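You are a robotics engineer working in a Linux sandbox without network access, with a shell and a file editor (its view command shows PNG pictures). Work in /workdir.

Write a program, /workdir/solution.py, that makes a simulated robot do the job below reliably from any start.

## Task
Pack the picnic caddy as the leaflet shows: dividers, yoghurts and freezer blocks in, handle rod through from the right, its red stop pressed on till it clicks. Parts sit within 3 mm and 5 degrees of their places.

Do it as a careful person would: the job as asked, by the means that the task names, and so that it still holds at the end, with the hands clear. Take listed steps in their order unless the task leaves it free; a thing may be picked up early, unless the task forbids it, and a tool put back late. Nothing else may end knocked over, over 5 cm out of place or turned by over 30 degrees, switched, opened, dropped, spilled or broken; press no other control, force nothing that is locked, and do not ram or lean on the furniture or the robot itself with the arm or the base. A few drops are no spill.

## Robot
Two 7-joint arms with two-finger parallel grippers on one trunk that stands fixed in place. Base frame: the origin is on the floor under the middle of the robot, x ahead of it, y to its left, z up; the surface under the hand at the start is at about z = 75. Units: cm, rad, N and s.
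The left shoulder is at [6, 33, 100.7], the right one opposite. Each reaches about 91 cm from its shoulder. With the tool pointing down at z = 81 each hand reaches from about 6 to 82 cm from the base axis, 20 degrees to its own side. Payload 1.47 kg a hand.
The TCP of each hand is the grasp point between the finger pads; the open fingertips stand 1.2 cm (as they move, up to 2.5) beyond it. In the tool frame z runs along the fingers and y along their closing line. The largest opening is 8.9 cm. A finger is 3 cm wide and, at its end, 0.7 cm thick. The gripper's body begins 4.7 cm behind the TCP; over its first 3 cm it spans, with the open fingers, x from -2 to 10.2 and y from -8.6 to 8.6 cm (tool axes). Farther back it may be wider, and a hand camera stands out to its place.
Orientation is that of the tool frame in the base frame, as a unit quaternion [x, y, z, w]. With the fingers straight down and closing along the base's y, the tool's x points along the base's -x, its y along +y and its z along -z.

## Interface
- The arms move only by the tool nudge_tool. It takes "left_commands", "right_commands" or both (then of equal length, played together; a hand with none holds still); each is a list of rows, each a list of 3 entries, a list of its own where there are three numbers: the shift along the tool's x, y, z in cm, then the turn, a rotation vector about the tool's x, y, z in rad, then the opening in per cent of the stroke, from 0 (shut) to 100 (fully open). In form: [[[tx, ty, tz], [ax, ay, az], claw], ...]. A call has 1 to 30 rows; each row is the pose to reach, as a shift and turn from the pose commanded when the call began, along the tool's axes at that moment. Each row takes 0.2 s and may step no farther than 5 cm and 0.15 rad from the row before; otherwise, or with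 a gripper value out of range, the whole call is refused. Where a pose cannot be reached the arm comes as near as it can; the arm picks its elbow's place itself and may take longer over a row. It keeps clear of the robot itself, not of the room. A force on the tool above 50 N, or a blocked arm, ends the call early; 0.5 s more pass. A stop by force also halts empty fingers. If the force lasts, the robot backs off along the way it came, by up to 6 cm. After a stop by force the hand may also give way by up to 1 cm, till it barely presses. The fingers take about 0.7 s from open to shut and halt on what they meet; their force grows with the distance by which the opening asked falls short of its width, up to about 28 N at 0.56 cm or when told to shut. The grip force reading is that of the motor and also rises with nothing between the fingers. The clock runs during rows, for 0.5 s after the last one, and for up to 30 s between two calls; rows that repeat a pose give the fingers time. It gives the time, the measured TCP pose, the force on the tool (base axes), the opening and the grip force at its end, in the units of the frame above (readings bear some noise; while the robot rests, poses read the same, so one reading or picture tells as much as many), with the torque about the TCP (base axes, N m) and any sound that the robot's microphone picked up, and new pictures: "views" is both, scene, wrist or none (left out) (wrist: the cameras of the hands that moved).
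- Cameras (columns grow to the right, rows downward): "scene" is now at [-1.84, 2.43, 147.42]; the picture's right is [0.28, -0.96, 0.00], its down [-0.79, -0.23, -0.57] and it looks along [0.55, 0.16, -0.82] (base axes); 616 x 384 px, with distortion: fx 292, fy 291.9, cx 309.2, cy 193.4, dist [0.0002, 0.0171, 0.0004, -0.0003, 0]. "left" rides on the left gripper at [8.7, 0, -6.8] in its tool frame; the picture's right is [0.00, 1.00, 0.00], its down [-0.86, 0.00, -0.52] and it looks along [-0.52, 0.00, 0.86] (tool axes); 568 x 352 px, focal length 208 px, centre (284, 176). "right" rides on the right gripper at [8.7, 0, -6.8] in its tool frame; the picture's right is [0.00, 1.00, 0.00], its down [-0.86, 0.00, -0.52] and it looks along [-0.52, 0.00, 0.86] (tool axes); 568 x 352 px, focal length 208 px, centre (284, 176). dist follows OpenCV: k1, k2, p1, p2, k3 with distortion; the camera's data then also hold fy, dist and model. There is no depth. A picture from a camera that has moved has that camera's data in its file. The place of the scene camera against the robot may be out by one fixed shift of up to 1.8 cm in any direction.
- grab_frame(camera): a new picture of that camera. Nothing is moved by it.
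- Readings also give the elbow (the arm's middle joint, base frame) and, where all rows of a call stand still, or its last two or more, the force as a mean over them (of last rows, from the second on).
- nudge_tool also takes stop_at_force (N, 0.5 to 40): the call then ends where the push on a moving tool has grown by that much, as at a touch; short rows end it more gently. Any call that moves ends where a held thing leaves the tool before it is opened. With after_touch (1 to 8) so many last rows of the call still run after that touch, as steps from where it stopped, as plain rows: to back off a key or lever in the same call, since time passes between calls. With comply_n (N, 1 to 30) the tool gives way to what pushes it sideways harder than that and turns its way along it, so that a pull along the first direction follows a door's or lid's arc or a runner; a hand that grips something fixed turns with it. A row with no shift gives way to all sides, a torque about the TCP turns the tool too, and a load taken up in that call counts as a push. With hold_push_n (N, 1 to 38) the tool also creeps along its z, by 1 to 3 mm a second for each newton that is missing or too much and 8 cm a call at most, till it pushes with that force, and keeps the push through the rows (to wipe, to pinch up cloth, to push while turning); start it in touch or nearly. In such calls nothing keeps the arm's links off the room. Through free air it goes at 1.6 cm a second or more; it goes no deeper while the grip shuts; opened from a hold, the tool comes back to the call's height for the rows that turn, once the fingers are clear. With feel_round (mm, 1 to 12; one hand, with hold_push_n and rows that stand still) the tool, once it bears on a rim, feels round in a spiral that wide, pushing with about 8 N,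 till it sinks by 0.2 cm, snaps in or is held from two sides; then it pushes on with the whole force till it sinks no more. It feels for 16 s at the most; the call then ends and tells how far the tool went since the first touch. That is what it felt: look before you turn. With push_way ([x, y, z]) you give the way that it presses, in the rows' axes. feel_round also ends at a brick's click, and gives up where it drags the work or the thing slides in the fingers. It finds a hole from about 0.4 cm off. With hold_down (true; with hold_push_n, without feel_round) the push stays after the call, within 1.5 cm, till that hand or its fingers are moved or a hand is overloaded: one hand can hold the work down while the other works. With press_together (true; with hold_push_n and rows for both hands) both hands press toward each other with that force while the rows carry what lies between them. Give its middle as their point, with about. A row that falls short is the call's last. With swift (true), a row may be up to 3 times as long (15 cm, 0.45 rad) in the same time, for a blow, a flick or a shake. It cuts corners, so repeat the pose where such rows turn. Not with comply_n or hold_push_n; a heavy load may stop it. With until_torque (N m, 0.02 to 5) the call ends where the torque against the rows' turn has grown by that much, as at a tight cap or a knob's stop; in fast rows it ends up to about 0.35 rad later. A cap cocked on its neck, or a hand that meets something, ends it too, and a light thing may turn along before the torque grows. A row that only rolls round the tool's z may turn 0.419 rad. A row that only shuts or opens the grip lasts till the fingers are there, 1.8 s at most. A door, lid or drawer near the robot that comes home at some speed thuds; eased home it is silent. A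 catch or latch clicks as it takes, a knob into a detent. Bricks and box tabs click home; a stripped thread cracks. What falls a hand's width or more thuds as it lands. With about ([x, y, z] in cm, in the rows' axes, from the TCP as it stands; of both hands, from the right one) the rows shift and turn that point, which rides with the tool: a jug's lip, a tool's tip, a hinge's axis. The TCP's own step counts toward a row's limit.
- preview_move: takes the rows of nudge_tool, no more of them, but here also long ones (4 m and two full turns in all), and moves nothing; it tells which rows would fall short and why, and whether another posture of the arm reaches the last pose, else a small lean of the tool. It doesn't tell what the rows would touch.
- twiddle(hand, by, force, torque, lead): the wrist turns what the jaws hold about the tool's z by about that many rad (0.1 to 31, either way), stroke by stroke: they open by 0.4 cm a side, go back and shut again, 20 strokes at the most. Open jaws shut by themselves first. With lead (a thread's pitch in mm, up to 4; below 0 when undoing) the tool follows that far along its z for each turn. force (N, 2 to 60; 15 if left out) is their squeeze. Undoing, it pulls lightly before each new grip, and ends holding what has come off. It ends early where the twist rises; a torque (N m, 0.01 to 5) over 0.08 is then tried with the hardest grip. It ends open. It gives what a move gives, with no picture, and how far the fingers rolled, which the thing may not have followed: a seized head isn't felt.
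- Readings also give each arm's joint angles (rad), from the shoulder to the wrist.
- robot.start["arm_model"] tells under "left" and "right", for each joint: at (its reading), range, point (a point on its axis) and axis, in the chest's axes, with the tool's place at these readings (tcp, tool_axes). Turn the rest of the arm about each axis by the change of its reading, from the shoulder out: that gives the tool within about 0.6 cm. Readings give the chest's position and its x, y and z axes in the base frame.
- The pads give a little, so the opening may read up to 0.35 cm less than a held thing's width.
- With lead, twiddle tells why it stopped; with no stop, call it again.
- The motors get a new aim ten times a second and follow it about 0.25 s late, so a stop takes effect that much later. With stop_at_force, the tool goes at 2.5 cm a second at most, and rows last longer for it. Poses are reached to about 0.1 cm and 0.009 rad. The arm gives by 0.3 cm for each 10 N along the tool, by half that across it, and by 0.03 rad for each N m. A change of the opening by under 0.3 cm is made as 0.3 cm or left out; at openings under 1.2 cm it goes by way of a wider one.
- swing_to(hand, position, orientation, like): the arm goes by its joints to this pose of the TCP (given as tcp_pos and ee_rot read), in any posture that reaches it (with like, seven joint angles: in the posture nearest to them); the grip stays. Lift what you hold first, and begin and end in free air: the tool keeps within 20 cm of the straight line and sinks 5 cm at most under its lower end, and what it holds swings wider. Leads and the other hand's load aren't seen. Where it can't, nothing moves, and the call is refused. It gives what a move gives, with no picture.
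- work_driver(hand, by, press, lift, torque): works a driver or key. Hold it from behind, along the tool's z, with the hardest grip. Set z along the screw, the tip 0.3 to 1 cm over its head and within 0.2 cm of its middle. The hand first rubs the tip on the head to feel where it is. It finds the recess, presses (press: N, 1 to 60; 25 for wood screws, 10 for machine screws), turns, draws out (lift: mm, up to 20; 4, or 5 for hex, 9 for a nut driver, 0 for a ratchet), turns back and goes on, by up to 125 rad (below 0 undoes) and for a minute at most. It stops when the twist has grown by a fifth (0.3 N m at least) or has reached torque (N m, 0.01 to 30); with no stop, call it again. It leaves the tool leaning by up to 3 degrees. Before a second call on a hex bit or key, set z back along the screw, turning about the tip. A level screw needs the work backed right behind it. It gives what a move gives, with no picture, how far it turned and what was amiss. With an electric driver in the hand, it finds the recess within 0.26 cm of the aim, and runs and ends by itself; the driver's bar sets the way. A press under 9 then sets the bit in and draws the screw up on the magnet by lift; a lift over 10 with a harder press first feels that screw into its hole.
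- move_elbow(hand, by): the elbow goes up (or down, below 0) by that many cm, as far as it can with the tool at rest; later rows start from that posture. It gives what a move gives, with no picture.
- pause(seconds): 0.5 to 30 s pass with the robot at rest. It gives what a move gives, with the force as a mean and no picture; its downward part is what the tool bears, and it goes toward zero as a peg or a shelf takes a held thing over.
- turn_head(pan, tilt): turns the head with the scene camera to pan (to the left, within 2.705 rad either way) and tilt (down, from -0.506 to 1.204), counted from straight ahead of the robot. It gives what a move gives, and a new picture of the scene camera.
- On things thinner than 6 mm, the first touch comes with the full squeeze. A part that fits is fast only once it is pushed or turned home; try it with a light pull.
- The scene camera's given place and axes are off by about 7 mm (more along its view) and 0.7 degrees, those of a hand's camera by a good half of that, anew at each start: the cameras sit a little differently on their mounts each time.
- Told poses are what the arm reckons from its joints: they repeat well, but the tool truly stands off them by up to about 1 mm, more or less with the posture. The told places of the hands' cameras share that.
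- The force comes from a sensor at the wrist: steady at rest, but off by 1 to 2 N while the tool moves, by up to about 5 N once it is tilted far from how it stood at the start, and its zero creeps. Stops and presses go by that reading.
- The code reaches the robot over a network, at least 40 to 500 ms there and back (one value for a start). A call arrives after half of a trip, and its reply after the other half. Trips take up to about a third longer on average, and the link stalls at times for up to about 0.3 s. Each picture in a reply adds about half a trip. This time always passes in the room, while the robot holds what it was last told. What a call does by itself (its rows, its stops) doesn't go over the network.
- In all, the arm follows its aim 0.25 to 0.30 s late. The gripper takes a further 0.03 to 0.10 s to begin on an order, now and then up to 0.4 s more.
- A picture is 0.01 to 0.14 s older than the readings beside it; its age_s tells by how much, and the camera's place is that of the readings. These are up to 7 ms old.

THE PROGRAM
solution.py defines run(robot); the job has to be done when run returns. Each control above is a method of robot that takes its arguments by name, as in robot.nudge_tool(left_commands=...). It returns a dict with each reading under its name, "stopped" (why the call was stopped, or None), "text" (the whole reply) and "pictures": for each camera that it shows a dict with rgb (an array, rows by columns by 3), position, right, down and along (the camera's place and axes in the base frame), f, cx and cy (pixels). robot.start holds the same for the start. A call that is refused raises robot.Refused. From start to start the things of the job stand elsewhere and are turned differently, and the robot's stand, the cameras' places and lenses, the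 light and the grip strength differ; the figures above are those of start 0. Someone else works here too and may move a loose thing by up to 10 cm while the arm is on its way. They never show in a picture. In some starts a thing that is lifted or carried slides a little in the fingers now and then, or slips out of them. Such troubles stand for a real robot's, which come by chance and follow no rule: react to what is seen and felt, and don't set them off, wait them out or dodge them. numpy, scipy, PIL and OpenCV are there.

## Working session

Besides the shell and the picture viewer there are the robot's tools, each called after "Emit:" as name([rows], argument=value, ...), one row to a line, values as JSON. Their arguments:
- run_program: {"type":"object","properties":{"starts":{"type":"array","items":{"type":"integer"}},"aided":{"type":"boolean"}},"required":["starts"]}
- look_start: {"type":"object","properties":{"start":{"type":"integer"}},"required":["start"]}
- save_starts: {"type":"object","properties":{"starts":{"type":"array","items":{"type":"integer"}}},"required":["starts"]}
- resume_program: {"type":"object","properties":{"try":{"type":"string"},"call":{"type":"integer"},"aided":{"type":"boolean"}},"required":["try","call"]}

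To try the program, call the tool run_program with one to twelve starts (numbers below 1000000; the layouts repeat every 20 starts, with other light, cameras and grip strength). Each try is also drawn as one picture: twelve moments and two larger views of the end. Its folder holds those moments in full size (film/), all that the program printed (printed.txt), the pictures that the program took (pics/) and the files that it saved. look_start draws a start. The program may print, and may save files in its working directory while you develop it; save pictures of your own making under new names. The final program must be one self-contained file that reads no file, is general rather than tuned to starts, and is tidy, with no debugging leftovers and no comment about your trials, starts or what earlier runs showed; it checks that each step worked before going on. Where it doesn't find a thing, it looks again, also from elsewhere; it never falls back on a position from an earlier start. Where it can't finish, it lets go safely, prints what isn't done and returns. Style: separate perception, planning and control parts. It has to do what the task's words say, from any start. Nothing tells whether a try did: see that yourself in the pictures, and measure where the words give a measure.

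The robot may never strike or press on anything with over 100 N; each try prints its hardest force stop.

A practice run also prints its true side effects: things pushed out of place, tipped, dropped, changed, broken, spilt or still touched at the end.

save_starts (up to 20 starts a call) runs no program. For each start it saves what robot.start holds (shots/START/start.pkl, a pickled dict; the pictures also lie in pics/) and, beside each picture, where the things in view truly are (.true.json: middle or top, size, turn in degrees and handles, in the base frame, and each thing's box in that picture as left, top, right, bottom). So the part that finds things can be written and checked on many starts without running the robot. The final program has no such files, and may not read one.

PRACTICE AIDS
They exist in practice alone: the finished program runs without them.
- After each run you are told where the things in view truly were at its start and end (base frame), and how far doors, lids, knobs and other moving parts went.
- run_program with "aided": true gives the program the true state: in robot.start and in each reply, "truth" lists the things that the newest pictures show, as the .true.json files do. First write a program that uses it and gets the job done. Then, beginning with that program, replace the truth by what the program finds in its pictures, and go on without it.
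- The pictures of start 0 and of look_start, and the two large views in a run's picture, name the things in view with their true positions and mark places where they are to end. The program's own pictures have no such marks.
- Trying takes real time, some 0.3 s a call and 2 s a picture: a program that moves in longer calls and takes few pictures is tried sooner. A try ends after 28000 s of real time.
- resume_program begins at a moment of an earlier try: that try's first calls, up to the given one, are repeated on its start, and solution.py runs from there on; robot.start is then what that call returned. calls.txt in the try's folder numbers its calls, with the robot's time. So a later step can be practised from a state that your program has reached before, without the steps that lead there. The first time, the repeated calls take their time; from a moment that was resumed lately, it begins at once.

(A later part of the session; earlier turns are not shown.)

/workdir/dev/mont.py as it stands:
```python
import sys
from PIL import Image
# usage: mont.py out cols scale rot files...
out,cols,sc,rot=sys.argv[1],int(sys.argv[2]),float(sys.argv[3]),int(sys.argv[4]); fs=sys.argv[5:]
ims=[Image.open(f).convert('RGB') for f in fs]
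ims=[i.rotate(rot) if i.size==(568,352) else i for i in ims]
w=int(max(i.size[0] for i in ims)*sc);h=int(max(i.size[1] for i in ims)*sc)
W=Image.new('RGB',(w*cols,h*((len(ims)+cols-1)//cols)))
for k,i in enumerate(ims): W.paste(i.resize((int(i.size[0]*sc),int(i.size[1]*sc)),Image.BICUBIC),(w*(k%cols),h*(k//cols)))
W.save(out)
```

View /workdir/m0.png

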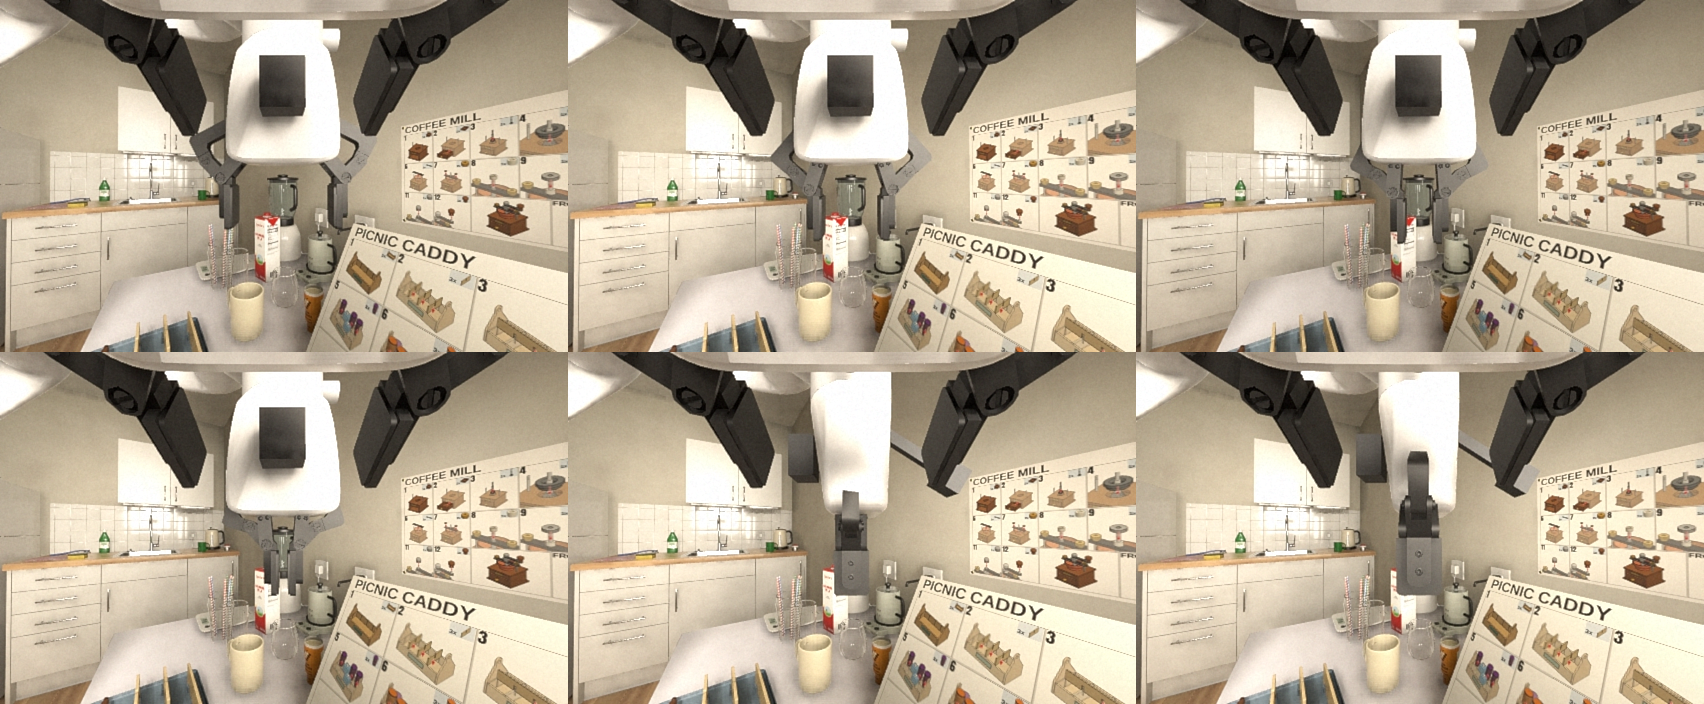

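```bash
cd /workdir; cat > dev/rect.py <<'E'
import numpy as np, cv2, pickle
def load(n): return pickle.load(open(n+'.pkl','rb'))
def camR(d): return np.stack([d['right'],d['down'],d['along']],1)
def proj(d,P):
    q=(np.asarray(P,float)-d['position'])@camR(d)
    return np.stack([q[...,0]/q[...,2]*d['f']+d['cx']-.5,q[...,1]/q[...,2]*d['f']+d['cy']-.5],-1)
def rect(d,o,ax,ay,xr,yr,s=30,grid=1,gamma=1.0,lines=True):
    xs=np.arange(xr[0],xr[1],1/s); ys=np.arange(yr[0],yr[1],1/s)
    P=np.asarray(o,float)+xs[None,:,None]*np.asarray(ax,float)+ys[:,None,None]*np.asarray(ay,float)
    uv=proj(d,P).astype('f4')
    im=cv2.remap(d['rgb'],uv[...,0],uv[...,1],cv2.INTER_CUBIC)
    im=(255*(im/255.)**gamma).astype('u1')[...,::-1].copy()
    ov=im.copy()
    for x in np.arange(np.ceil(xr[0]/grid)*grid,xr[1],grid):
        u=int(round((x-xr[0])*s)); cv2.line(ov,(u,0),(u,im.shape[0] if lines else 12),(0,255,0),1); cv2.putText(im,f'{x:g}',(u+1,10),0,.33,(0,0,255),1)
    for y in np.arange(np.ceil(yr[0]/grid)*grid,yr[1],grid):
        v=int(round((y-yr[0])*s)); cv2.line(ov,(0,v),(im.shape[1] if lines else 12,v),(0,255,0),1); cv2.putText(im,f'{y:g}',(0,v-1),0,.33,(0,0,255),1)
    return cv2.addWeighted(im,.75,ov,.25,0)
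def tile(ims,cols):
    h=max(i.shape[0] for i in ims); w=max(i.shape[1] for i in ims)
    W=np.zeros((h*((len(ims)+cols-1)//cols),w*cols,3),'u1')
    for k,i in enumerate(ims): W[h*(k//cols):h*(k//cols)+i.shape[0],w*(k%cols):w*(k%cols)+i.shape[1]]=i
    return W
E
cd dev; python3 - <<'E'
from rect import *
ims=[]
for n in['g_100','g_58','g_28','g_8']:
    d=load('../runs/004_start14/'+n); p,R=d['left']
    ims.append(rect(d,p-R[:,0]*1.0,R[:,1],R[:,2],(-9,9),(-13,4),30,gamma=.7))
for n in['g_side8','g_side100']:
    d=load('../runs/004_start14/'+n); p,R=d['left']
    s=np.sign((d['position']-p)@R[:,1])
    ims.append(rect(d,p+R[:,1]*s*(1 if n=='g_side8' else 5),R[:,0],R[:,2],(-7,11),(-13,4),30,gamma=.7))
cv2.imwrite('../m0.png',tile(ims,3))
E
```

```text
Traceback (most recent call last):
  File "<stdin>", line 5, in <module>
  File "/workdir/dev/rect.py", line 10, in rect
    uv=proj(d,P).astype('f4')
       ~~~~^^^^^
  File "/workdir/dev/rect.py", line 5, in proj
    q=(np.asarray(P,float)-d['position'])@camR(d)
                                          ~~~~^^^
  File "/workdir/dev/rect.py", line 3, in camR
    def camR(d): return np.stack([d['right'],d['down'],d['along']],1)
                        ~~~~~~~~^^^^^^^^^^^^^^^^^^^^^^^^^^^^^^^^^^^^^
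ValueError: setting an array element with a sequence. The requested array has an inhomogeneous shape after 2 dimensions. The detected shape was (2, 3) + inhomogeneous part.
```

View /workdir/m0.png

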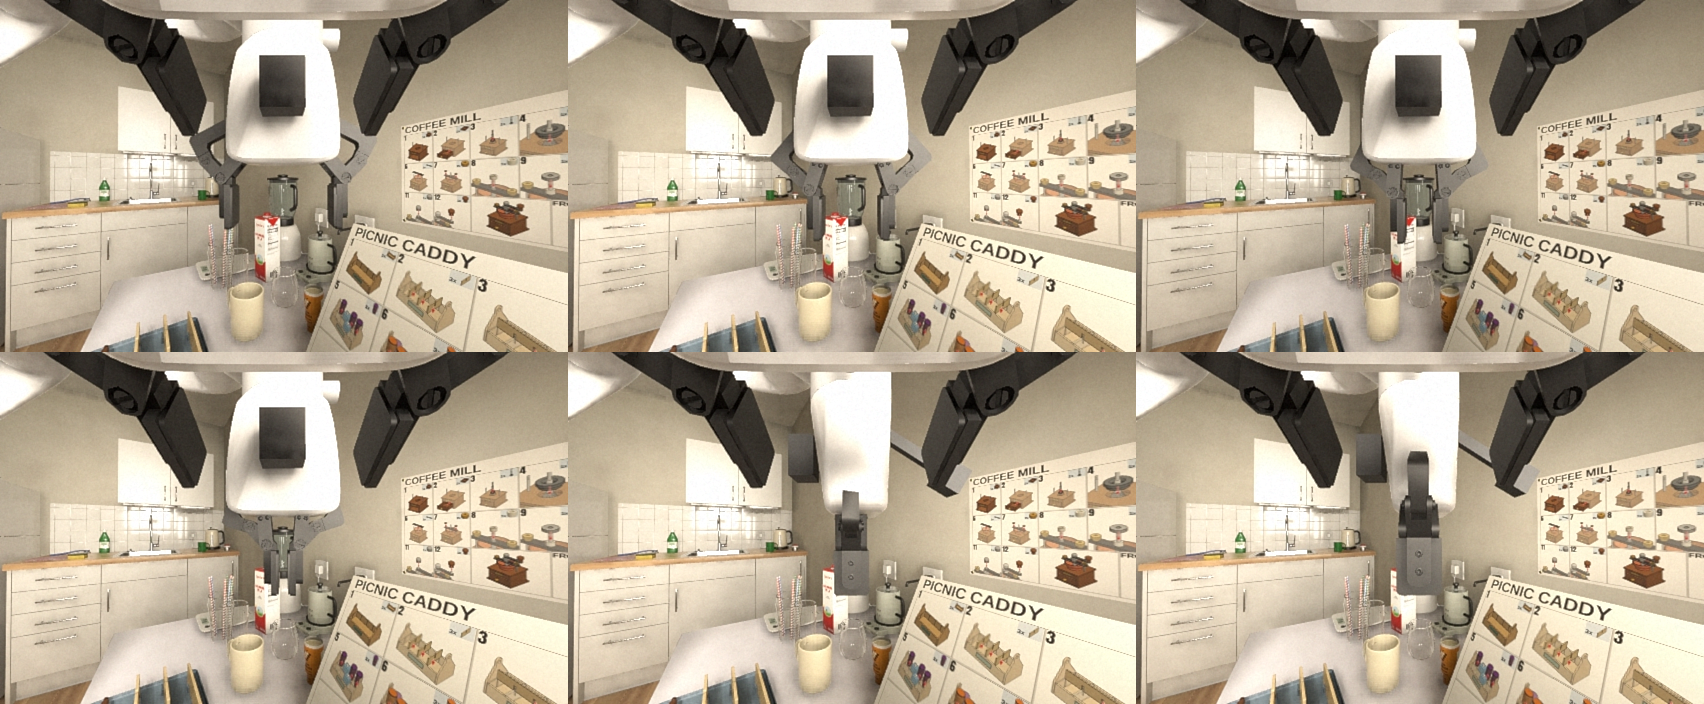

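```bash
cd /workdir/dev; sed -i "s/def camR(d): return np.stack(\[d\['right'\],/def camR(d): return np.stack([np.cross(d['down'],d['along']),/" rect.py; python3 - <<'E'
from rect import *
ims=[]
for n in['g_100','g_58','g_28','g_8']:
    d=load('../runs/004_start14/'+n); p,R=d['left']
    ims.append(rect(d,p-R[:,0]*1.0,R[:,1],R[:,2],(-9,9),(-13,4),30,gamma=.7))
for n in['g_side8','g_side100']:
    d=load('../runs/004_start14/'+n); p,R=d['left']
    s=np.sign((d['position']-p)@R[:,1])
    ims.append(rect(d,p+R[:,1]*s*(1 if n=='g_side8' else 5),R[:,0],R[:,2],(-7,11),(-13,4),30,gamma=.7))
cv2.imwrite('../m1.png',tile(ims,3))
E
```

```text
(no output)
```

View /workdir/m1.png

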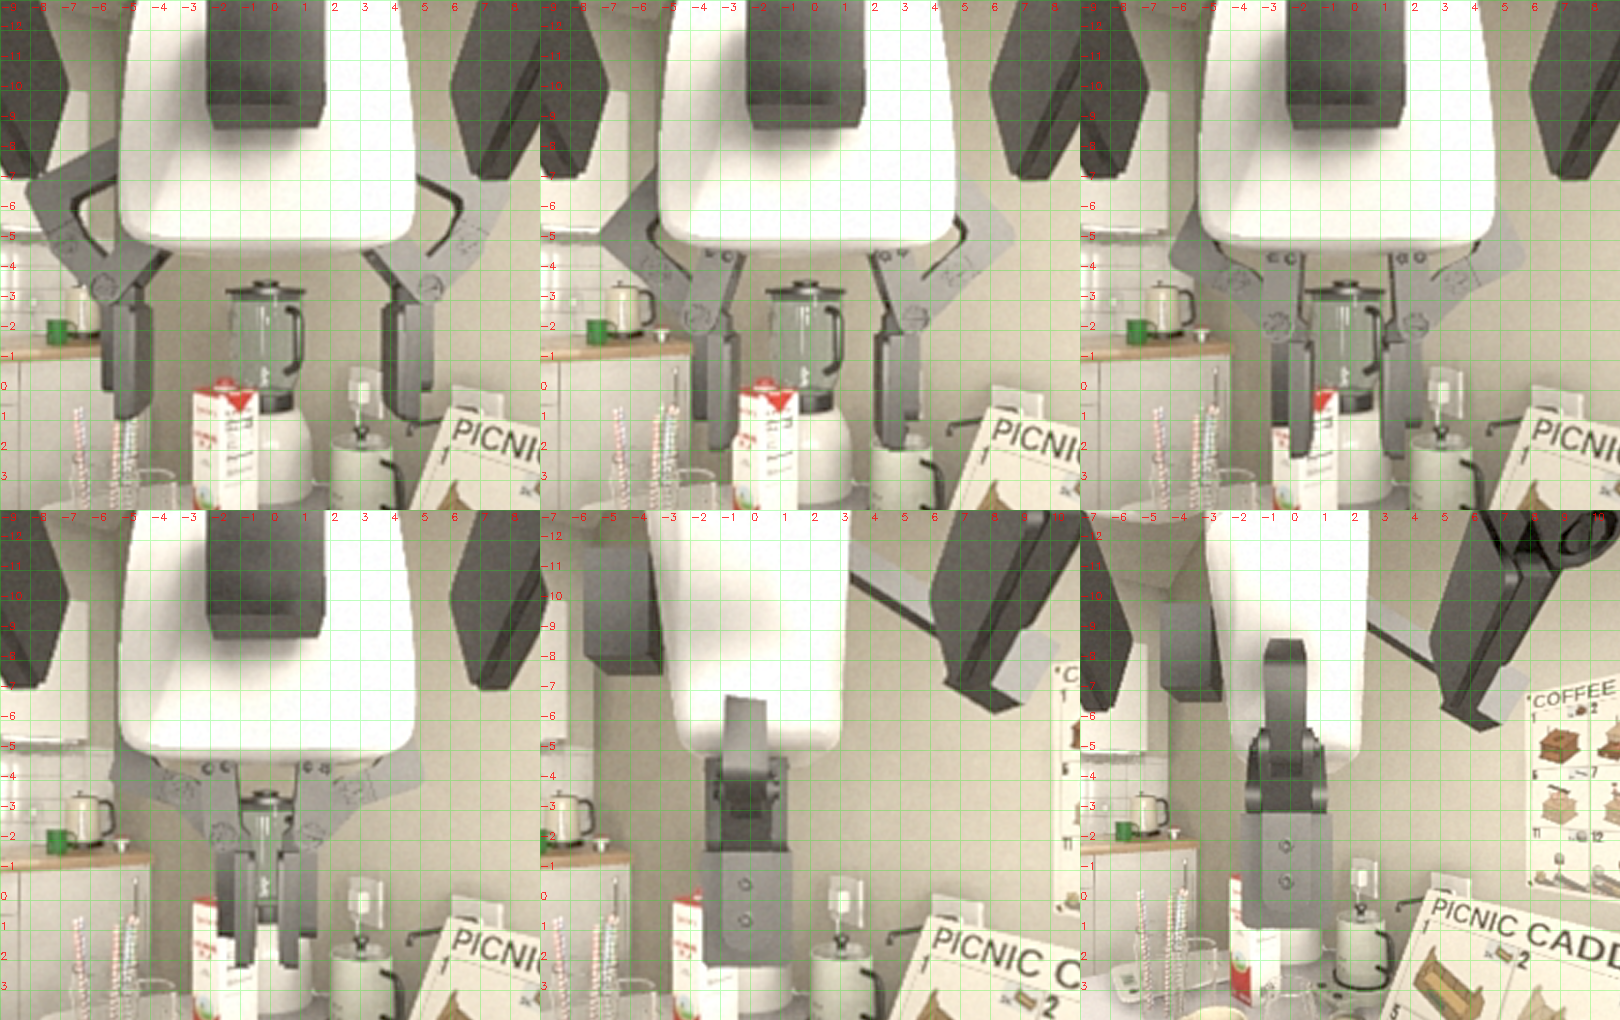

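```bash
cd /workdir; cat > dev/lib0.py <<'E'
import numpy as np, cv2, pickle, json
from scipy.spatial.transform import Rotation as Rot
np.set_printoptions(precision=3, suppress=True, linewidth=200)
rad=np.radians
def unit(v): v=np.asarray(v,float); return v/np.linalg.norm(v)
def rv(v): return Rot.from_rotvec(v).as_matrix()
def Rz(a): return rv([0,0,a])
DOWN=np.diag([-1.,1,-1])
def down(yaw=0,pitch=0):
    return Rz(rad(yaw))@rv([0,-rad(pitch),0])@DOWN
CAMP=np.array([8.7,0,-6.7])
def split(h,R):
    z=R[:,2]; ax=np.cross([0,0,-1.],z); n=np.linalg.norm(ax)
    sw=ax/n*np.arctan2(n,-z[2]) if n>1e-9 else np.zeros(3)
    T=rv(sw).T@R@DOWN
    yaw=np.arctan2(T[1,0],T[0,0]); mid=rad(140) if h=='left' else rad(-140)
    return sw,(yaw-mid+np.pi)%(2*np.pi)-np.pi+mid
class Bot:
    def __init__(s,robot):
        s.r=robot; s.last=robot.start; s.claw={}
        for h in('left','right'): s.claw[h]=min(100,s.last[h+'_opening']/8.88*100)
    def pose(s,h):
        return np.array(s.last[h+'_tcp_pos'],float),Rot.from_quat(s.last[h+'_ee_rot']).as_matrix()
    def go(s,h,p,R=None,claw=None,step=4.0,views='none',**kw):
        p0,R0=s.pose(h); p=np.array(p,float)
        R=R0 if R is None else R
        claw=s.claw[h] if claw is None else claw
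        s0,y0=split(h,R0); s1,y1=split(h,R)
        n=max(1,int(np.ceil(max(np.linalg.norm(p-p0)/step,(abs(y1-y0)+np.linalg.norm(s1-s0))/0.14))))
        pts=[(p0+(p-p0)*t,rv(s0+(s1-s0)*t)@Rz(y0+(y1-y0)*t)@DOWN) for t in np.arange(1,n+1)/n]
        while pts:
            part,pts=pts[:20],pts[20:]
            rows=[[(R0.T@(q-p0)).tolist(),Rot.from_matrix(R0.T@Q).as_rotvec().tolist(),float(claw)] for q,Q in part]
            s.last=s.r.nudge_tool(**{h+'_commands':rows},views=views if not pts else 'none',**kw)
            s.claw[h]=claw
            if s.last['stopped']:
                print('STOP',s.last['stopped']); break
            p0,R0=part[-1]
        e=s.pose(h)[0]-p
        if np.linalg.norm(e)>0.4 and not s.last['stopped']: print('short',h,p,e)
        return s.last
    def snap(s,cam,name):
        r=s.r.grab_frame(camera=cam)
        d=dict(r['pictures'][cam]); d['cam']=cam; d['truth']=r.get('truth')
        for h in('left','right'): d['pose_'+h]=s.pose(h); d[h+'_opening']=s.last[h+'_opening']
        pickle.dump(d,open(name+'.pkl','wb'))
        cv2.imwrite(name+'.png',d['rgb'][...,::-1])
        return d
    def look(s,h,target,dist,yaw,pitch,name,off=0.25,up=None):
        R=down(yaw,pitch)
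        a=0.543-off
        d=R@np.array([-np.sin(a),0,np.cos(a)])
        p=np.array(target,float)-dist*d-R@CAMP
        if up:
            q=s.pose(h)[0].copy()
            if q[2]<up-.5: q[2]=up; s.go(h,q)
            s.go(h,[p[0],p[1],max(up,p[2])],R)
        s.go(h,p,R)
        print(name,p,s.pose(h)[0]-p,Rot.from_matrix(R.T@s.pose(h)[1]).as_rotvec(),s.last[h+'_joint angles'])
        return s.snap(h,name)
E
cat dev/lib0.py > solution.py; cat >> solution.py <<'E'
def run(robot):
    b=Bot(robot)
    b.go('left',[40,40,108],down(0))
    C=np.array([39.8,7.1,79])
    for i,(y,p,d) in enumerate([(0,0,30),(-60,0,30),(-120,0,30),(-180,-10,30),(-240,10,30),(0,15,30)]):
        b.look('right',C,d,y,p,f'r{i}',up=100)
    b.look('right',[39.8,-4.5,86],20,-270,35,'y4',up=100)
    b.look('right',[38.2,-12.7,81],17,-90,25,'y0',up=100)
    b.look('right',[29,-20,81],18,-180,-30,'y1',up=100)
    b.look('right',[37.5,-35.5,81],17,-180,25,'y2',up=100)
    b.look('right',[37.5,-35.5,85],16,0,0,'y3',up=100)
    b.go('right',[36,-40,108],down(0))
    for i,(y,p,d) in enumerate([(0,0,30),(60,0,30),(120,0,30),(180,-10,30),(240,0,30),(0,15,30)]):
        b.look('left',C,d,y,p,f'l{i}',up=100)
    b.look('left',[45.5,7.1,80.6],16,0,0,'k0',up=100)
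    b.look('left',[45.5,7.1,79],16,0,20,'k1')
    b.look('left',[34,7.1,80.6],15,0,0,'k2',up=100)
    b.look('left',[39.8,18.5,88.6],17,90,25,'k3',up=100)
    b.look('left',[39.8,18.5,80],23,90,5,'k4')
    b.look('left',[39.8,-4.5,88.6],17,270,25,'k5',up=104)
    b.look('left',[39.8,19,86],18,270,35,'k6',up=104)
    b.look('left',[40.9,37.7,78],18,180,15,'d0',up=104)
    b.look('left',[36.4,30.1,78],16,0,10,'d1',up=100)
    b.look('left',[25.7,26,77],14,0,-10,'d2')
    b.look('left',[25.7,48,77],14,0,-10,'d3')
    b.go('left',[40,35,104],down(0))
    for d in [0.03,0.03,0.03,-0.03,-0.03,-0.03,0.1,0.1,-0.1,-0.1,1,-1]:
        p0=b.pose('left')[0]
        b.go('left',p0+[d,d,0]); print(d,b.pose('left')[0]-p0, b.last['clock'])
E
```

```text
(no output)
```

Emit:
run_program(starts=[14], aided=true)

```text
start 14: the program ran to its end; ended at 164 s after 112 calls; force stops 0; side effects: none; picture: runs/005_start14/film.png
truly, at the start (base frame, cm): wooden picnic caddy middle [39.8, 7.1, 82.8], turned -90.0 degrees; short divider middle [35.8, 44.9, 77.8], turned -87.0 degrees; short divider middle [36.4, 30.1, 77.8], turned -87.0 degrees; short divider middle [30.8, 44.7, 77.8], turned -87.0 degrees; long divider middle [40.9, 37.7, 77.8], turned -87.0 degrees; handle rod middle [25.7, 37.1, 77.0], turned -72.0 degrees; sealed grape yoghurt middle [38.2, -12.7, 80.3], turned -92.0 degrees; sealed grape yoghurt middle [38.0, -20.3, 80.3], turned -92.0 degrees; sealed grape yoghurt middle [37.7, -27.9, 80.3], turned -92.0 degrees; blue freezer block middle [37.5, -35.5, 80.2], turned -92.0 degrees; sealed orange yoghurt middle [29.0, -12.4, 80.3], turned -92.0 degrees; sealed orange yoghurt middle [28.8, -20.0, 80.3], turned -92.0 degrees;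 sealed orange yoghurt middle [28.5, -27.6, 80.3], turned -92.0 degrees; blue freezer block middle [28.3, -35.2, 80.2], turned -92.0 degrees; red end stop middle [31.1, 29.9, 76.3], turned -87.0 degrees; caddy leaflet middle [65.5, 5.5, 88.3], turned -90.0 degrees
truly, at the end (base frame, cm): wooden picnic caddy middle [39.8, 7.1, 82.8], turned -90.0 degrees; short divider middle [35.8, 44.9, 77.8], turned -87.0 degrees; short divider middle [36.4, 30.1, 77.8], turned -87.0 degrees; short divider middle [30.8, 44.7, 77.8], turned -87.0 degrees; long divider middle [40.9, 37.7, 77.8], turned -87.0 degrees; handle rod middle [25.7, 37.1, 77.0], turned -72.0 degrees; sealed grape yoghurt middle [38.2, -12.7, 80.3], turned -92.0 degrees; sealed grape yoghurt middle [38.0, -20.3, 80.3], turned -92.0 degrees; sealed grape yoghurt middle [37.7, -27.9, 80.3], turned -92.0 degrees; blue freezer block middle [37.5, -35.5, 80.2], turned -92.0 degrees; sealed orange yoghurt middle [29.0, -12.4, 80.3], turned -92.0 degrees; sealed orange yoghurt middle [28.8, -20.0, 80.3], turned -92.0 degrees; sealed orange yoghurt middle [28.5, -27.6, 80.3], turned -92.0 degrees; blue freezer block middle [28.3, -35.2, 80.2], turned -92.0 degrees; red end stop middle [31.1, 29.9, 76.3], turned -87.0 degrees; mug middle [52.0, 44.5, 79.7], turned 110.0 degrees
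7, -0.908, 2.283, -1.241, 2.192, -2.135]
l0 [ 39.835   7.1   101.021] [0.065 0.05  0.089] [0. 0. 0.] [1.223, -0.199, -0.529, 2.094, -0.106, 1.22, -2.402]
l1 [ 39.818   7.131 101.021] [0.022 0.119 0.019] [ 0.003  0.006 -0.004] [1.171, -0.201, -0.483, 2.105, -0.093, 1.211, -1.361]
l2 [ 39.782   7.131 101.021] [-0.042 -0.001  0.049] [0.    0.004 0.004] [1.044, -0.188, -0.361, 2.105, -0.07, 1.211, -0.337]
l3 [ 35.941   7.1   100.681] [-0.071  0.02  -0.031] [ 0.     0.002 -0.   ] [0.93, -0.377, -0.134, 2.332, -0.201, 1.068, 0.887]
l4 [ 39.782   7.069 101.021] [-0.012  0.031  0.009] [0.002 0.004 0.002] [0.761, -0.171, -0.098, 2.098, -0.021, 1.216, 1.717]
l5 [ 34.134   7.1   100.28 ] [-0.044 -0.04  -0.05 ] [0.004 0.001 0.001] [1.379, -0.511, -0.456, 2.414, -0.489, 1.084, -1.977]
k0 [49.579  7.1   89.218] [-0.029  0.06  -0.048] [-0.004 -0.002  0.002] [1.309, 0.293, -0.827, 2.009, 0.26, 0.948, -2.793]
k1 [46.385  7.1   88.493] [-0.015 -0.12  -0.003] [ 0.006 -0.001  0.001] [1.562, -0.007, -0.948, 2.398, -0.435, 0.494, -2.169]
k2 [38.368  7.1   88.261] [0.032 0.03  0.049] [-0.002  0.002 -0.002] [1.733, -0.131, -1.049, 2.37, -0.152, 0.845, -2.351]
k3 [39.8   17.888 98.88 ] [0.01  0.002 0.04 ] [-0.001 -0.001  0.002] [1.375, -0.199, -0.684, 2.138, -0.452, 1.478, -0.737]
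k4 [39.8   19.214 95.441] [-0.07   0.006 -0.031] [ 0.001  0.001 -0.   ] [1.297, -0.449, -0.773, 2.375, -0.415, 1.178, -0.815]
k5 [39.8   -3.888 98.88 ] [-0.02  -0.042 -0.02 ] [ 0.002  0.003 -0.002] [1.0, -0.103, -0.272, 2.197, 0.417, 0.794, 2.039]
k6 [39.8   22.173 96.636] [-0.03   0.017  0.054] [ 0.004 -0.003 -0.001] [0.846, -0.597, -0.796, 2.555, 0.237, 0.963, 1.569]
d0 [40.244 37.7   89.08 ] [-0.094  0.05   0.05 ] [ 0.006 -0.007  0.001] [1.295, -0.483, -1.316, 2.33, -0.473, 1.276, 0.29]
d1 [38.92  30.1   87.195] [-0.12  -0.03  -0.015] [-0.002  0.004  0.002] [1.477, -1.52, -1.189, 2.695, -1.353, 1.604, -2.093]
d2 [31.45  26.    82.793] [ 0.01  -0.03   0.027] [ 0.004 -0.004  0.   ] [1.625, -1.468, -1.326, 2.674, -1.147, 1.651, -1.96]
d3 [31.45  48.    82.793] [ 0.13  -0.09  -0.033] [0.    0.006 0.   ] [1.068, -1.58, -1.319, 2.559, -1.276, 1.873, -2.623]
0.03 [ 0.11 -0.12  0.09] 154.1
0.03 [0.   0.1  0.03] 154.9
0.03 [ 0.   -0.01  0.  ] 155.8
-0.03 [ 0.    0.   -0.01] 156.7
-0.03 [0.   0.   0.01] 157.5
-0.03 [-0.02 -0.12 -0.01] 158.4
0.1 [0.   0.12 0.01] 159.2
0.1 [0.09 0.12 0.  ] 160.1
-0.1 [ 0.   -0.11 -0.02] 160.9
-0.1 [-0.13 -0.12  0.01] 161.8
1 [ 0.96  1.   -0.1 ] 162.7
-1 [-1.   -0.93  0.05] 163.6
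```

```bash
cd /workdir/runs/005_start14; cat printed.txt | cut -c1-170; python3 ../../dev/mont.py ../../m0.png 3 1.1 180 k?.png d?.png y?.png
```

```text
r0 [ 39.835   7.1   101.021] [-0.145  0.11  -0.061] [0.    0.    0.002] [1.6, 0.223, -0.81, 1.719, 0.169, 1.271, -2.386]
r1 [ 39.818   7.069 101.021] [ 0.072 -0.029  0.019] [ 0.     0.    -0.002] [1.695, 0.251, -0.93, 1.716, 0.209, 1.279, -1.377]
r2 [ 39.782   7.069 101.021] [-0.072  0.101 -0.011] [-0.001  0.002 -0.004] [1.84, 0.316, -1.114, 1.714, 0.293, 1.295, -0.386]
r3 [ 35.941   7.1   100.681] [ 0.009  0.05  -0.001] [-0.002 -0.004 -0.004] [2.463, 0.319, -1.613, 1.943, 0.211, 1.108, 0.777]
r4 [ 41.695   3.818 100.693] [ 0.025 -0.018 -0.013] [ 0.004  0.001 -0.001] [1.969, 0.403, -1.442, 1.808, 0.592, 1.321, 1.424]
r5 [ 34.134   7.1   100.28 ] [-0.004 -0.07  -0.05 ] [-0.002  0.001  0.   ] [2.519, -0.307, -1.339, 2.023, -0.597, 1.152, -1.728]
y4 [39.8   -9.245 97.873] [0.03  0.015 0.047] [0.002 0.003 0.001] [1.223, -0.515, -0.782, 2.519, 0.274, 0.737, 1.852]
y0 [ 38.2   -12.088  91.28 ] [ 0.    -0.072 -0.03 ] [-0.001 -0.001  0.002] [1.71, 0.014, -0.958, 2.19, -0.321, 1.267, -0.672]
y1 [ 20.701 -20.     88.371] [-0.041  0.02  -0.021] [ 0.002 -0.008 -0.001] [2.189, -1.888, -0.682, 3.164, -1.169, 2.133, 1.99]
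y2 [ 38.112 -35.5    91.28 ] [-0.002 -0.01   0.01 ] [-0.004  0.001 -0.001] [1.88, -1.709, -1.11, 2.107, -1.023, 2.292, 1.084]
STOP stopped in row 2 (right hand): the arm was blocked (forearm on something outside); the commanded pose is now the measured one
y3 [ 41.579 -35.5    93.618] [0.051 0.17  2.052] [ 0.008  0.006 -0.008] [1.829, -1.747, -0.908, 2.283, -1.241, 2.192, -2.135]
l0 [ 39.835   7.1   101.021] [0.065 0.05  0.089] [0. 0. 0.] [1.223, -0.199, -0.529, 2.094, -0.106, 1.22, -2.402]
l1 [ 39.818   7.131 101.021] [0.022 0.119 0.019] [ 0.003  0.006 -0.004] [1.171, -0.201, -0.483, 2.105, -0.093, 1.211, -1.361]
l2 [ 39.782   7.131 101.021] [-0.042 -0.001  0.049] [0.    0.004 0.004] [1.044, -0.188, -0.361, 2.105, -0.07, 1.211, -0.337]
l3 [ 35.941   7.1   100.681] [-0.071  0.02  -0.031] [ 0.     0.002 -0.   ] [0.93, -0.377, -0.134, 2.332, -0.201, 1.068, 0.887]
l4 [ 39.782   7.069 101.021] [-0.012  0.031  0.009] [0.002 0.004 0.002] [0.761, -0.171, -0.098, 2.098, -0.021, 1.216, 1.717]
l5 [ 34.134   7.1   100.28 ] [-0.044 -0.04  -0.05 ] [0.004 0.001 0.001] [1.379, -0.511, -0.456, 2.414, -0.489, 1.084, -1.977]
k0 [49.579  7.1   89.218] [-0.029  0.06  -0.048] [-0.004 -0.002  0.002] [1.309, 0.293, -0.827, 2.009, 0.26, 0.948, -2.793]
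k1 [46.385  7.1   88.493] [-0.015 -0.12  -0.003] [ 0.006 -0.001  0.001] [1.562, -0.007, -0.948, 2.398, -0.435, 0.494, -2.169]
k2 [38.368  7.1   88.261] [0.032 0.03  0.049] [-0.002  0.002 -0.002] [1.733, -0.131, -1.049, 2.37, -0.152, 0.845, -2.351]
k3 [39.8   17.888 98.88 ] [0.01  0.002 0.04 ] [-0.001 -0.001  0.002] [1.375, -0.199, -0.684, 2.138, -0.452, 1.478, -0.737]
k4 [39.8   19.214 95.441] [-0.07   0.006 -0.031] [ 0.001  0.001 -0.   ] [1.297, -0.449, -0.773, 2.375, -0.415, 1.178, -0.815]
k5 [39.8   -3.888 98.88 ] [-0.02  -0.042 -0.02 ] [ 0.002  0.003 -0.002] [1.0, -0.103, -0.272, 2.197, 0.417, 0.794, 2.039]
k6 [39.8   22.173 96.636] [-0.03   0.017  0.054] [ 0.004 -0.003 -0.001] [0.846, -0.597, -0.796, 2.555, 0.237, 0.963, 1.569]
d0 [40.244 37.7   89.08 ] [-0.094  0.05   0.05 ] [ 0.006 -0.007  0.001] [1.295, -0.483, -1.316, 2.33, -0.473, 1.276, 0.29]
d1 [38.92  30.1   87.195] [-0.12  -0.03  -0.015] [-0.002  0.004  0.002] [1.477, -1.52, -1.189, 2.695, -1.353, 1.604, -2.093]
d2 [31.45  26.    82.793] [ 0.01  -0.03   0.027] [ 0.004 -0.004  0.   ] [1.625, -1.468, -1.326, 2.674, -1.147, 1.651, -1.96]
d3 [31.45  48.    82.793] [ 0.13  -0.09  -0.033] [0.    0.006 0.   ] [1.068, -1.58, -1.319, 2.559, -1.276, 1.873, -2.623]
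0.03 [ 0.11 -0.12  0.09] 154.1
0.03 [0.   0.1  0.03] 154.9
0.03 [ 0.   -0.01  0.  ] 155.8
-0.03 [ 0.    0.   -0.01] 156.7
-0.03 [0.   0.   0.01] 157.5
-0.03 [-0.02 -0.12 -0.01] 158.4
0.1 [0.   0.12 0.01] 159.2
0.1 [0.09 0.12 0.  ] 160.1
-0.1 [ 0.   -0.11 -0.02] 160.9
-0.1 [-0.13 -0.12  0.01] 161.8
1 [ 0.96  1.   -0.1 ] 162.7
-1 [-1.   -0.93  0.05] 163.6
```

View /workdir/m0.png

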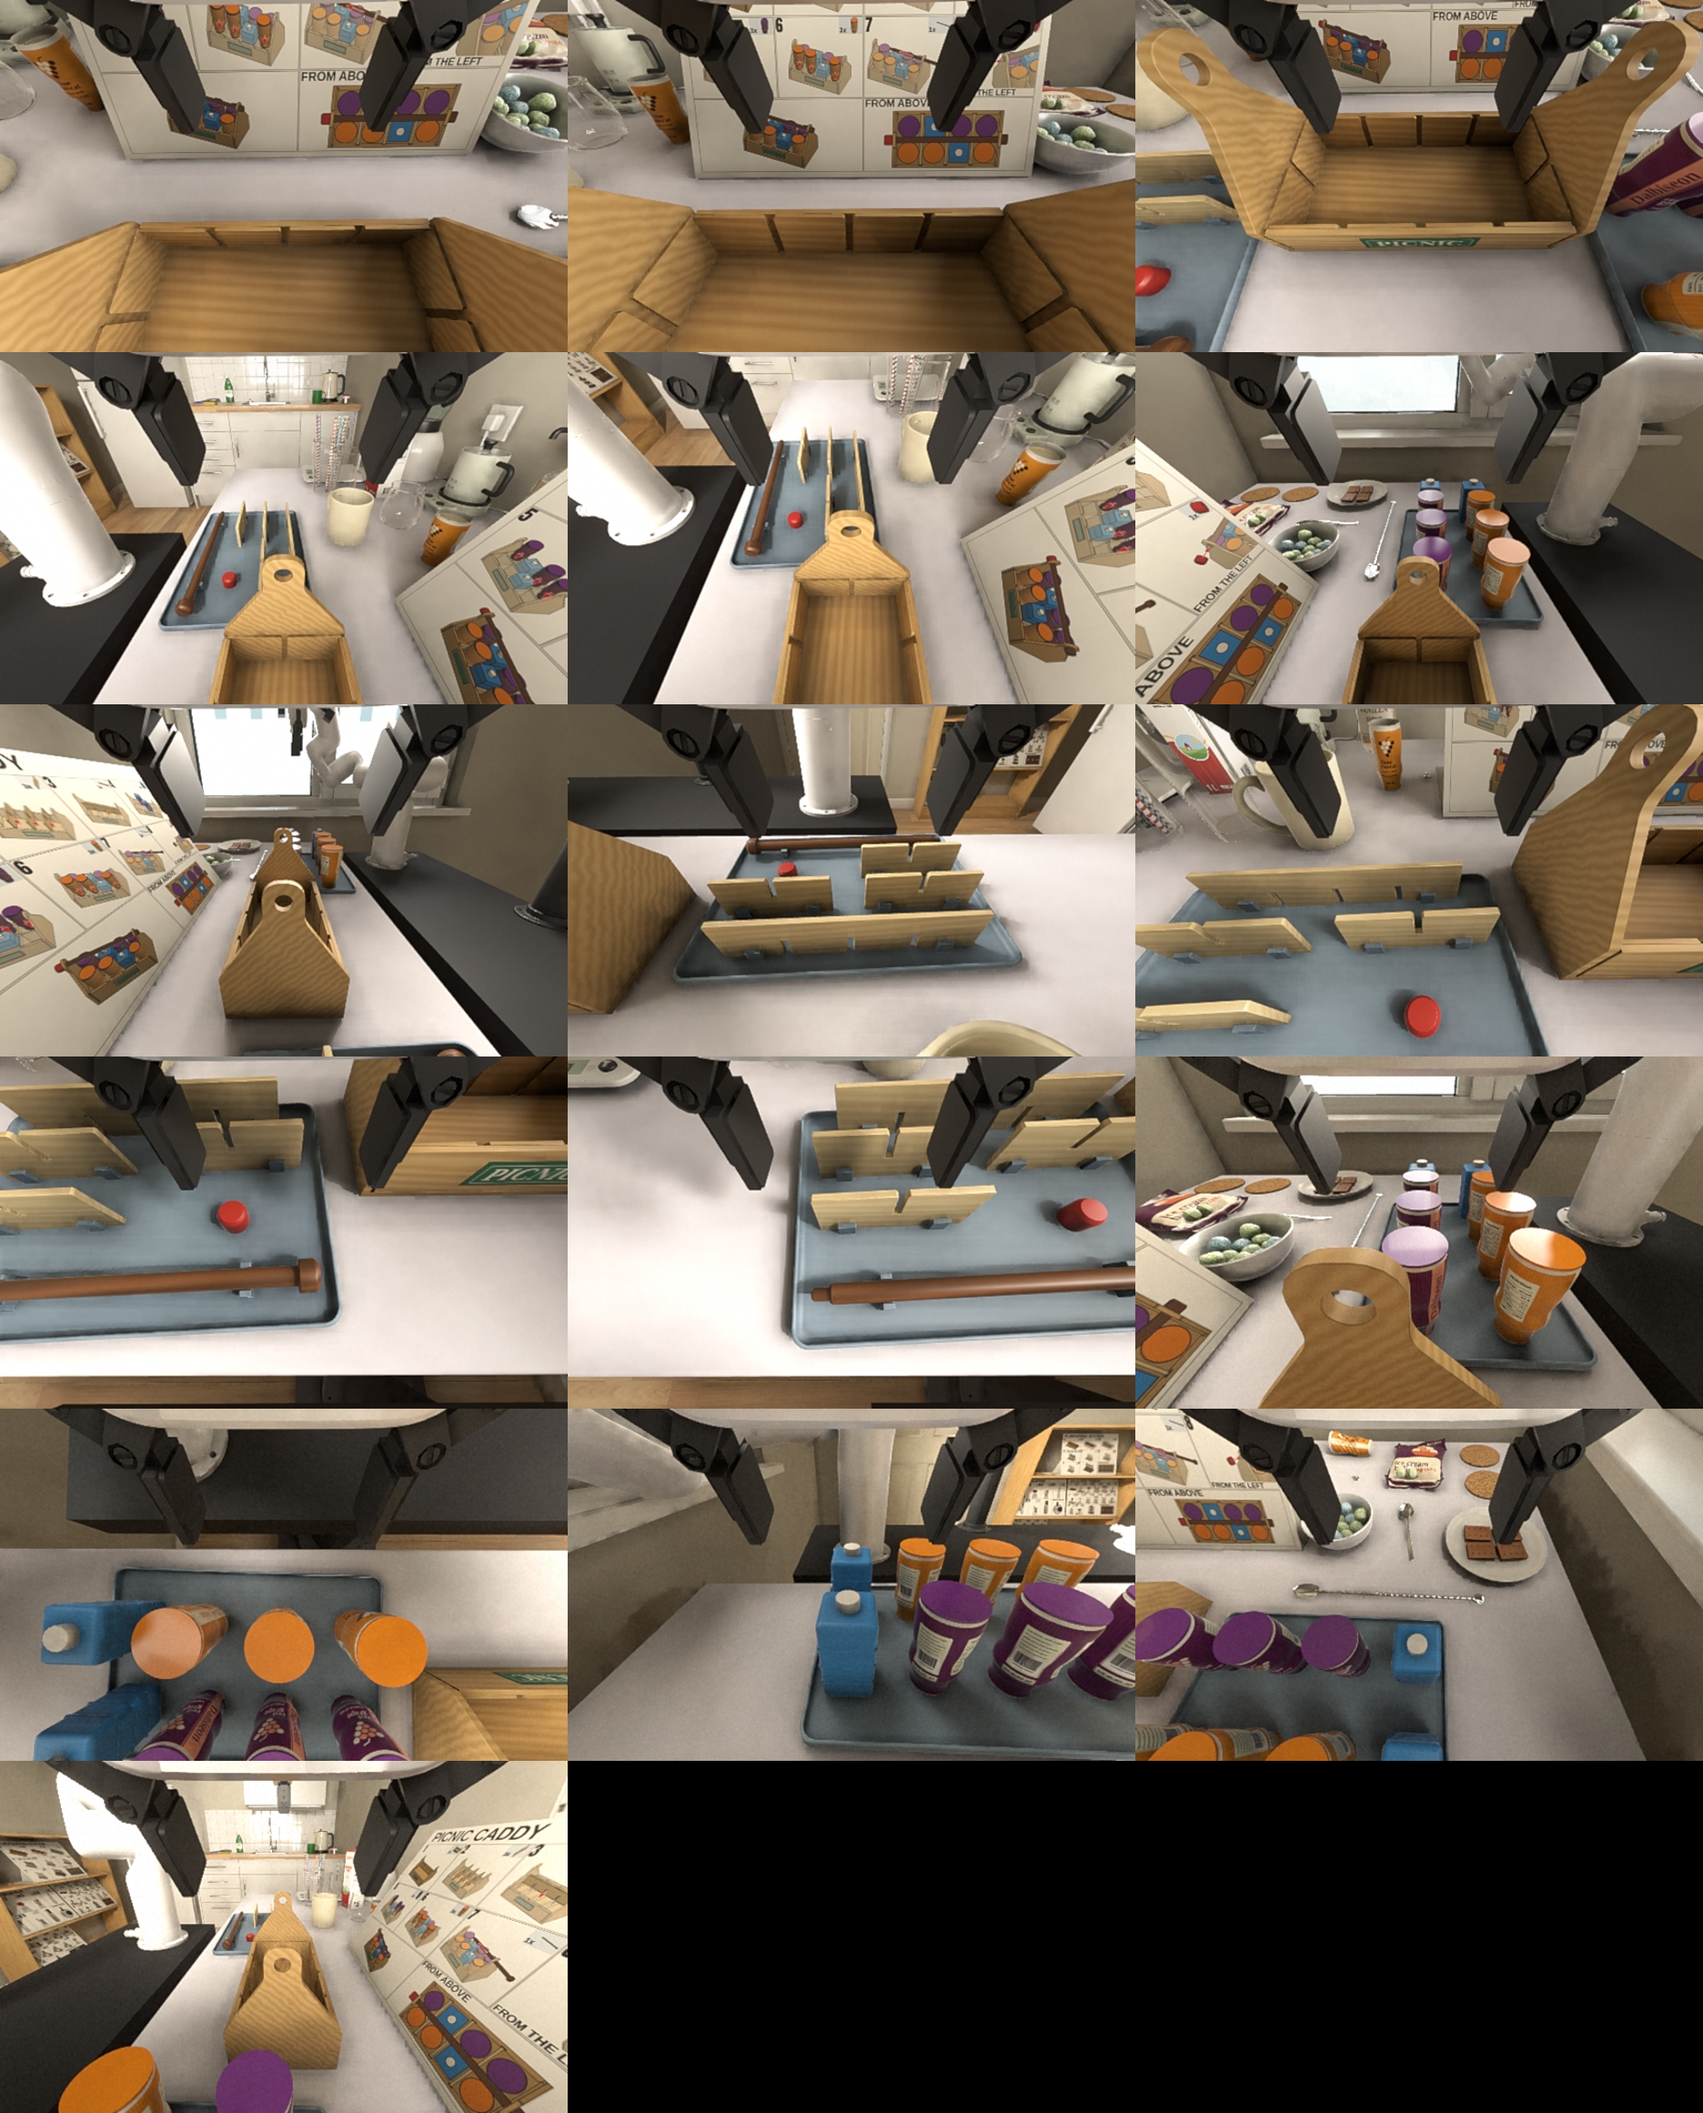

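```bash
cd /workdir/dev; cat > ba.py <<'E'
from rect import *
from scipy.spatial.transform import Rotation as Rot
from scipy.optimize import least_squares
import glob,itertools,sys
np.set_printoptions(precision=4,suppress=True)
def corrected(d,x):
    R=camR(d); e=dict(d); e['position']=d['position']+R@x[:3]; R=R@Rot.from_rotvec(x[3:6]).as_matrix()
    e['right'],e['down'],e['along']=R.T
    if len(x)>6: e['f']=d['f']*(1+x[6])
    return e
def rays(d,uv): return np.c_[(uv-[d['cx']-.5,d['cy']-.5])/d['f'],np.ones(len(uv))]@camR(d).T
def epi(a,b,ua,ub):
    ra,rb=rays(a,ua),rays(b,ub); t=b['position']-a['position']
    n1=np.cross(t,ra); n2=np.cross(t,rb)
    return np.einsum('ij,ij->i',n1,rb)/np.sqrt(((n1@camR(b))[:,:2]**2).sum(1)+((n2@camR(a))[:,:2]**2).sum(1))*a['f']
if __name__=='__main__':
  for cam,pat in(('left','[lkd]?'),('right','[ry]?')):
    D=[load(f[:-4]) for f in sorted(glob.glob(f'../runs/005_start14/{pat}.pkl'))]
    sift=cv2.SIFT_create(contrastThreshold=.02,enable_precise_upscale=True); F=[]
    for d in D:
        g=cv2.cvtColor(d['rgb'],cv2.COLOR_RGB2GRAY); m=np.full(g.shape,255,'u1'); m[205:,60:225]=0; m[205:,345:500]=0; m[325:]=0
        k,de=sift.detectAndCompute(g,m); F.append((np.array([p.pt for p in k]),de))
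    M=[]
    for i,j in itertools.combinations(range(len(D)),2):
        mm=[a for a,b in cv2.BFMatcher().knnMatch(F[i][1],F[j][1],k=2) if a.distance<.7*b.distance]
        if len(mm)<8: continue
        ua=F[i][0][[m.queryIdx for m in mm]]; ub=F[j][0][[m.trainIdx for m in mm]]
        ok=abs(epi(D[i],D[j],ua,ub))<6
        if ok.sum()>=8: M.append((i,j,ua[ok],ub[ok]))
    for nx in(6,7):
        def res(x):
            E=[corrected(d,x) for d in D]
            return np.concatenate([epi(E[i],E[j],a,b) for i,j,a,b in M])
        r=least_squares(res,np.zeros(nx),loss='cauchy',f_scale=.3,x_scale=[1,1,1,.05,.05,.05,.05][:nx])
        print(cam,len(r.fun),np.median(abs(res(np.zeros(nx)))),np.median(abs(r.fun)),r.x, np.sqrt(np.diag(np.linalg.inv(r.jac.T@r.jac)))*.3)
        if nx==6: np.save(f'he_{cam}14.npy',r.x)
E
python3 ba.py
```

```text
left 1091 0.6817331772947116 0.19203301084685034 [-0.1442 -0.0865 -0.3894 -0.001   0.0052  0.0085] [0.0114 0.0198 0.0228 0.0004 0.0003 0.0004]
left 1091 0.6817331772947116 0.19166896742887082 [-0.1442 -0.0859 -0.3847 -0.0009  0.0052  0.0085 -0.0002] [0.0114 0.0204 0.0392 0.0005 0.0003 0.0004 0.0014]
right 499 1.1557807614829154 0.2219380254326073 [-0.2547 -0.3268 -0.5734 -0.0093 -0.001   0.0013] [0.0471 0.0692 0.1867 0.0006 0.0017 0.0014]
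right 499 1.1557807614829154 0.2145790499884627 [-0.2648 -0.3629 -0.6048 -0.0102 -0.0006  0.0011  0.003 ] [0.0475 0.0743 0.1872 0.0009 0.0017 0.0014 0.0023]
```

```bash
cd /workdir/dev; cat > meas.py <<'E'
from ba import *
HE={c:np.load(f'he_{c}14.npy') for c in('left','right')}
def L(n):
    d=load('../runs/005_start14/'+n); return corrected(d,HE[d['cam']])
O=np.array([39.8,7.1,75]); X=np.array([0,-1.,0]); Y=np.array([1.,0,0]); Z=np.array([0,0,1.])
E
python3 - <<'E'
from meas import *
ims=[rect(L('k6'),O-12.15*X,Y,-Z,(-7.5,7.5),(-16.5,1),36,gamma=.7),
rect(L('k3'),O-11.35*X,Y,-Z,(-7.5,7.5),(-16.5,1),36,gamma=.7),
rect(L('k5'),O+11.35*X,Y,-Z,(-7.5,7.5),(-16.5,1),36,gamma=.7)]
a=tile(ims,3)
b=rect(L('k0'),O+5.6*Z,X,Y,(-13,13),(-1,7.5),62,gamma=.7,lines=False)
cv2.imwrite('../m0.png',np.vstack([a[:,:b.shape[1]],b[:,:a.shape[1]]]))
E
```

```text
(no output)
```

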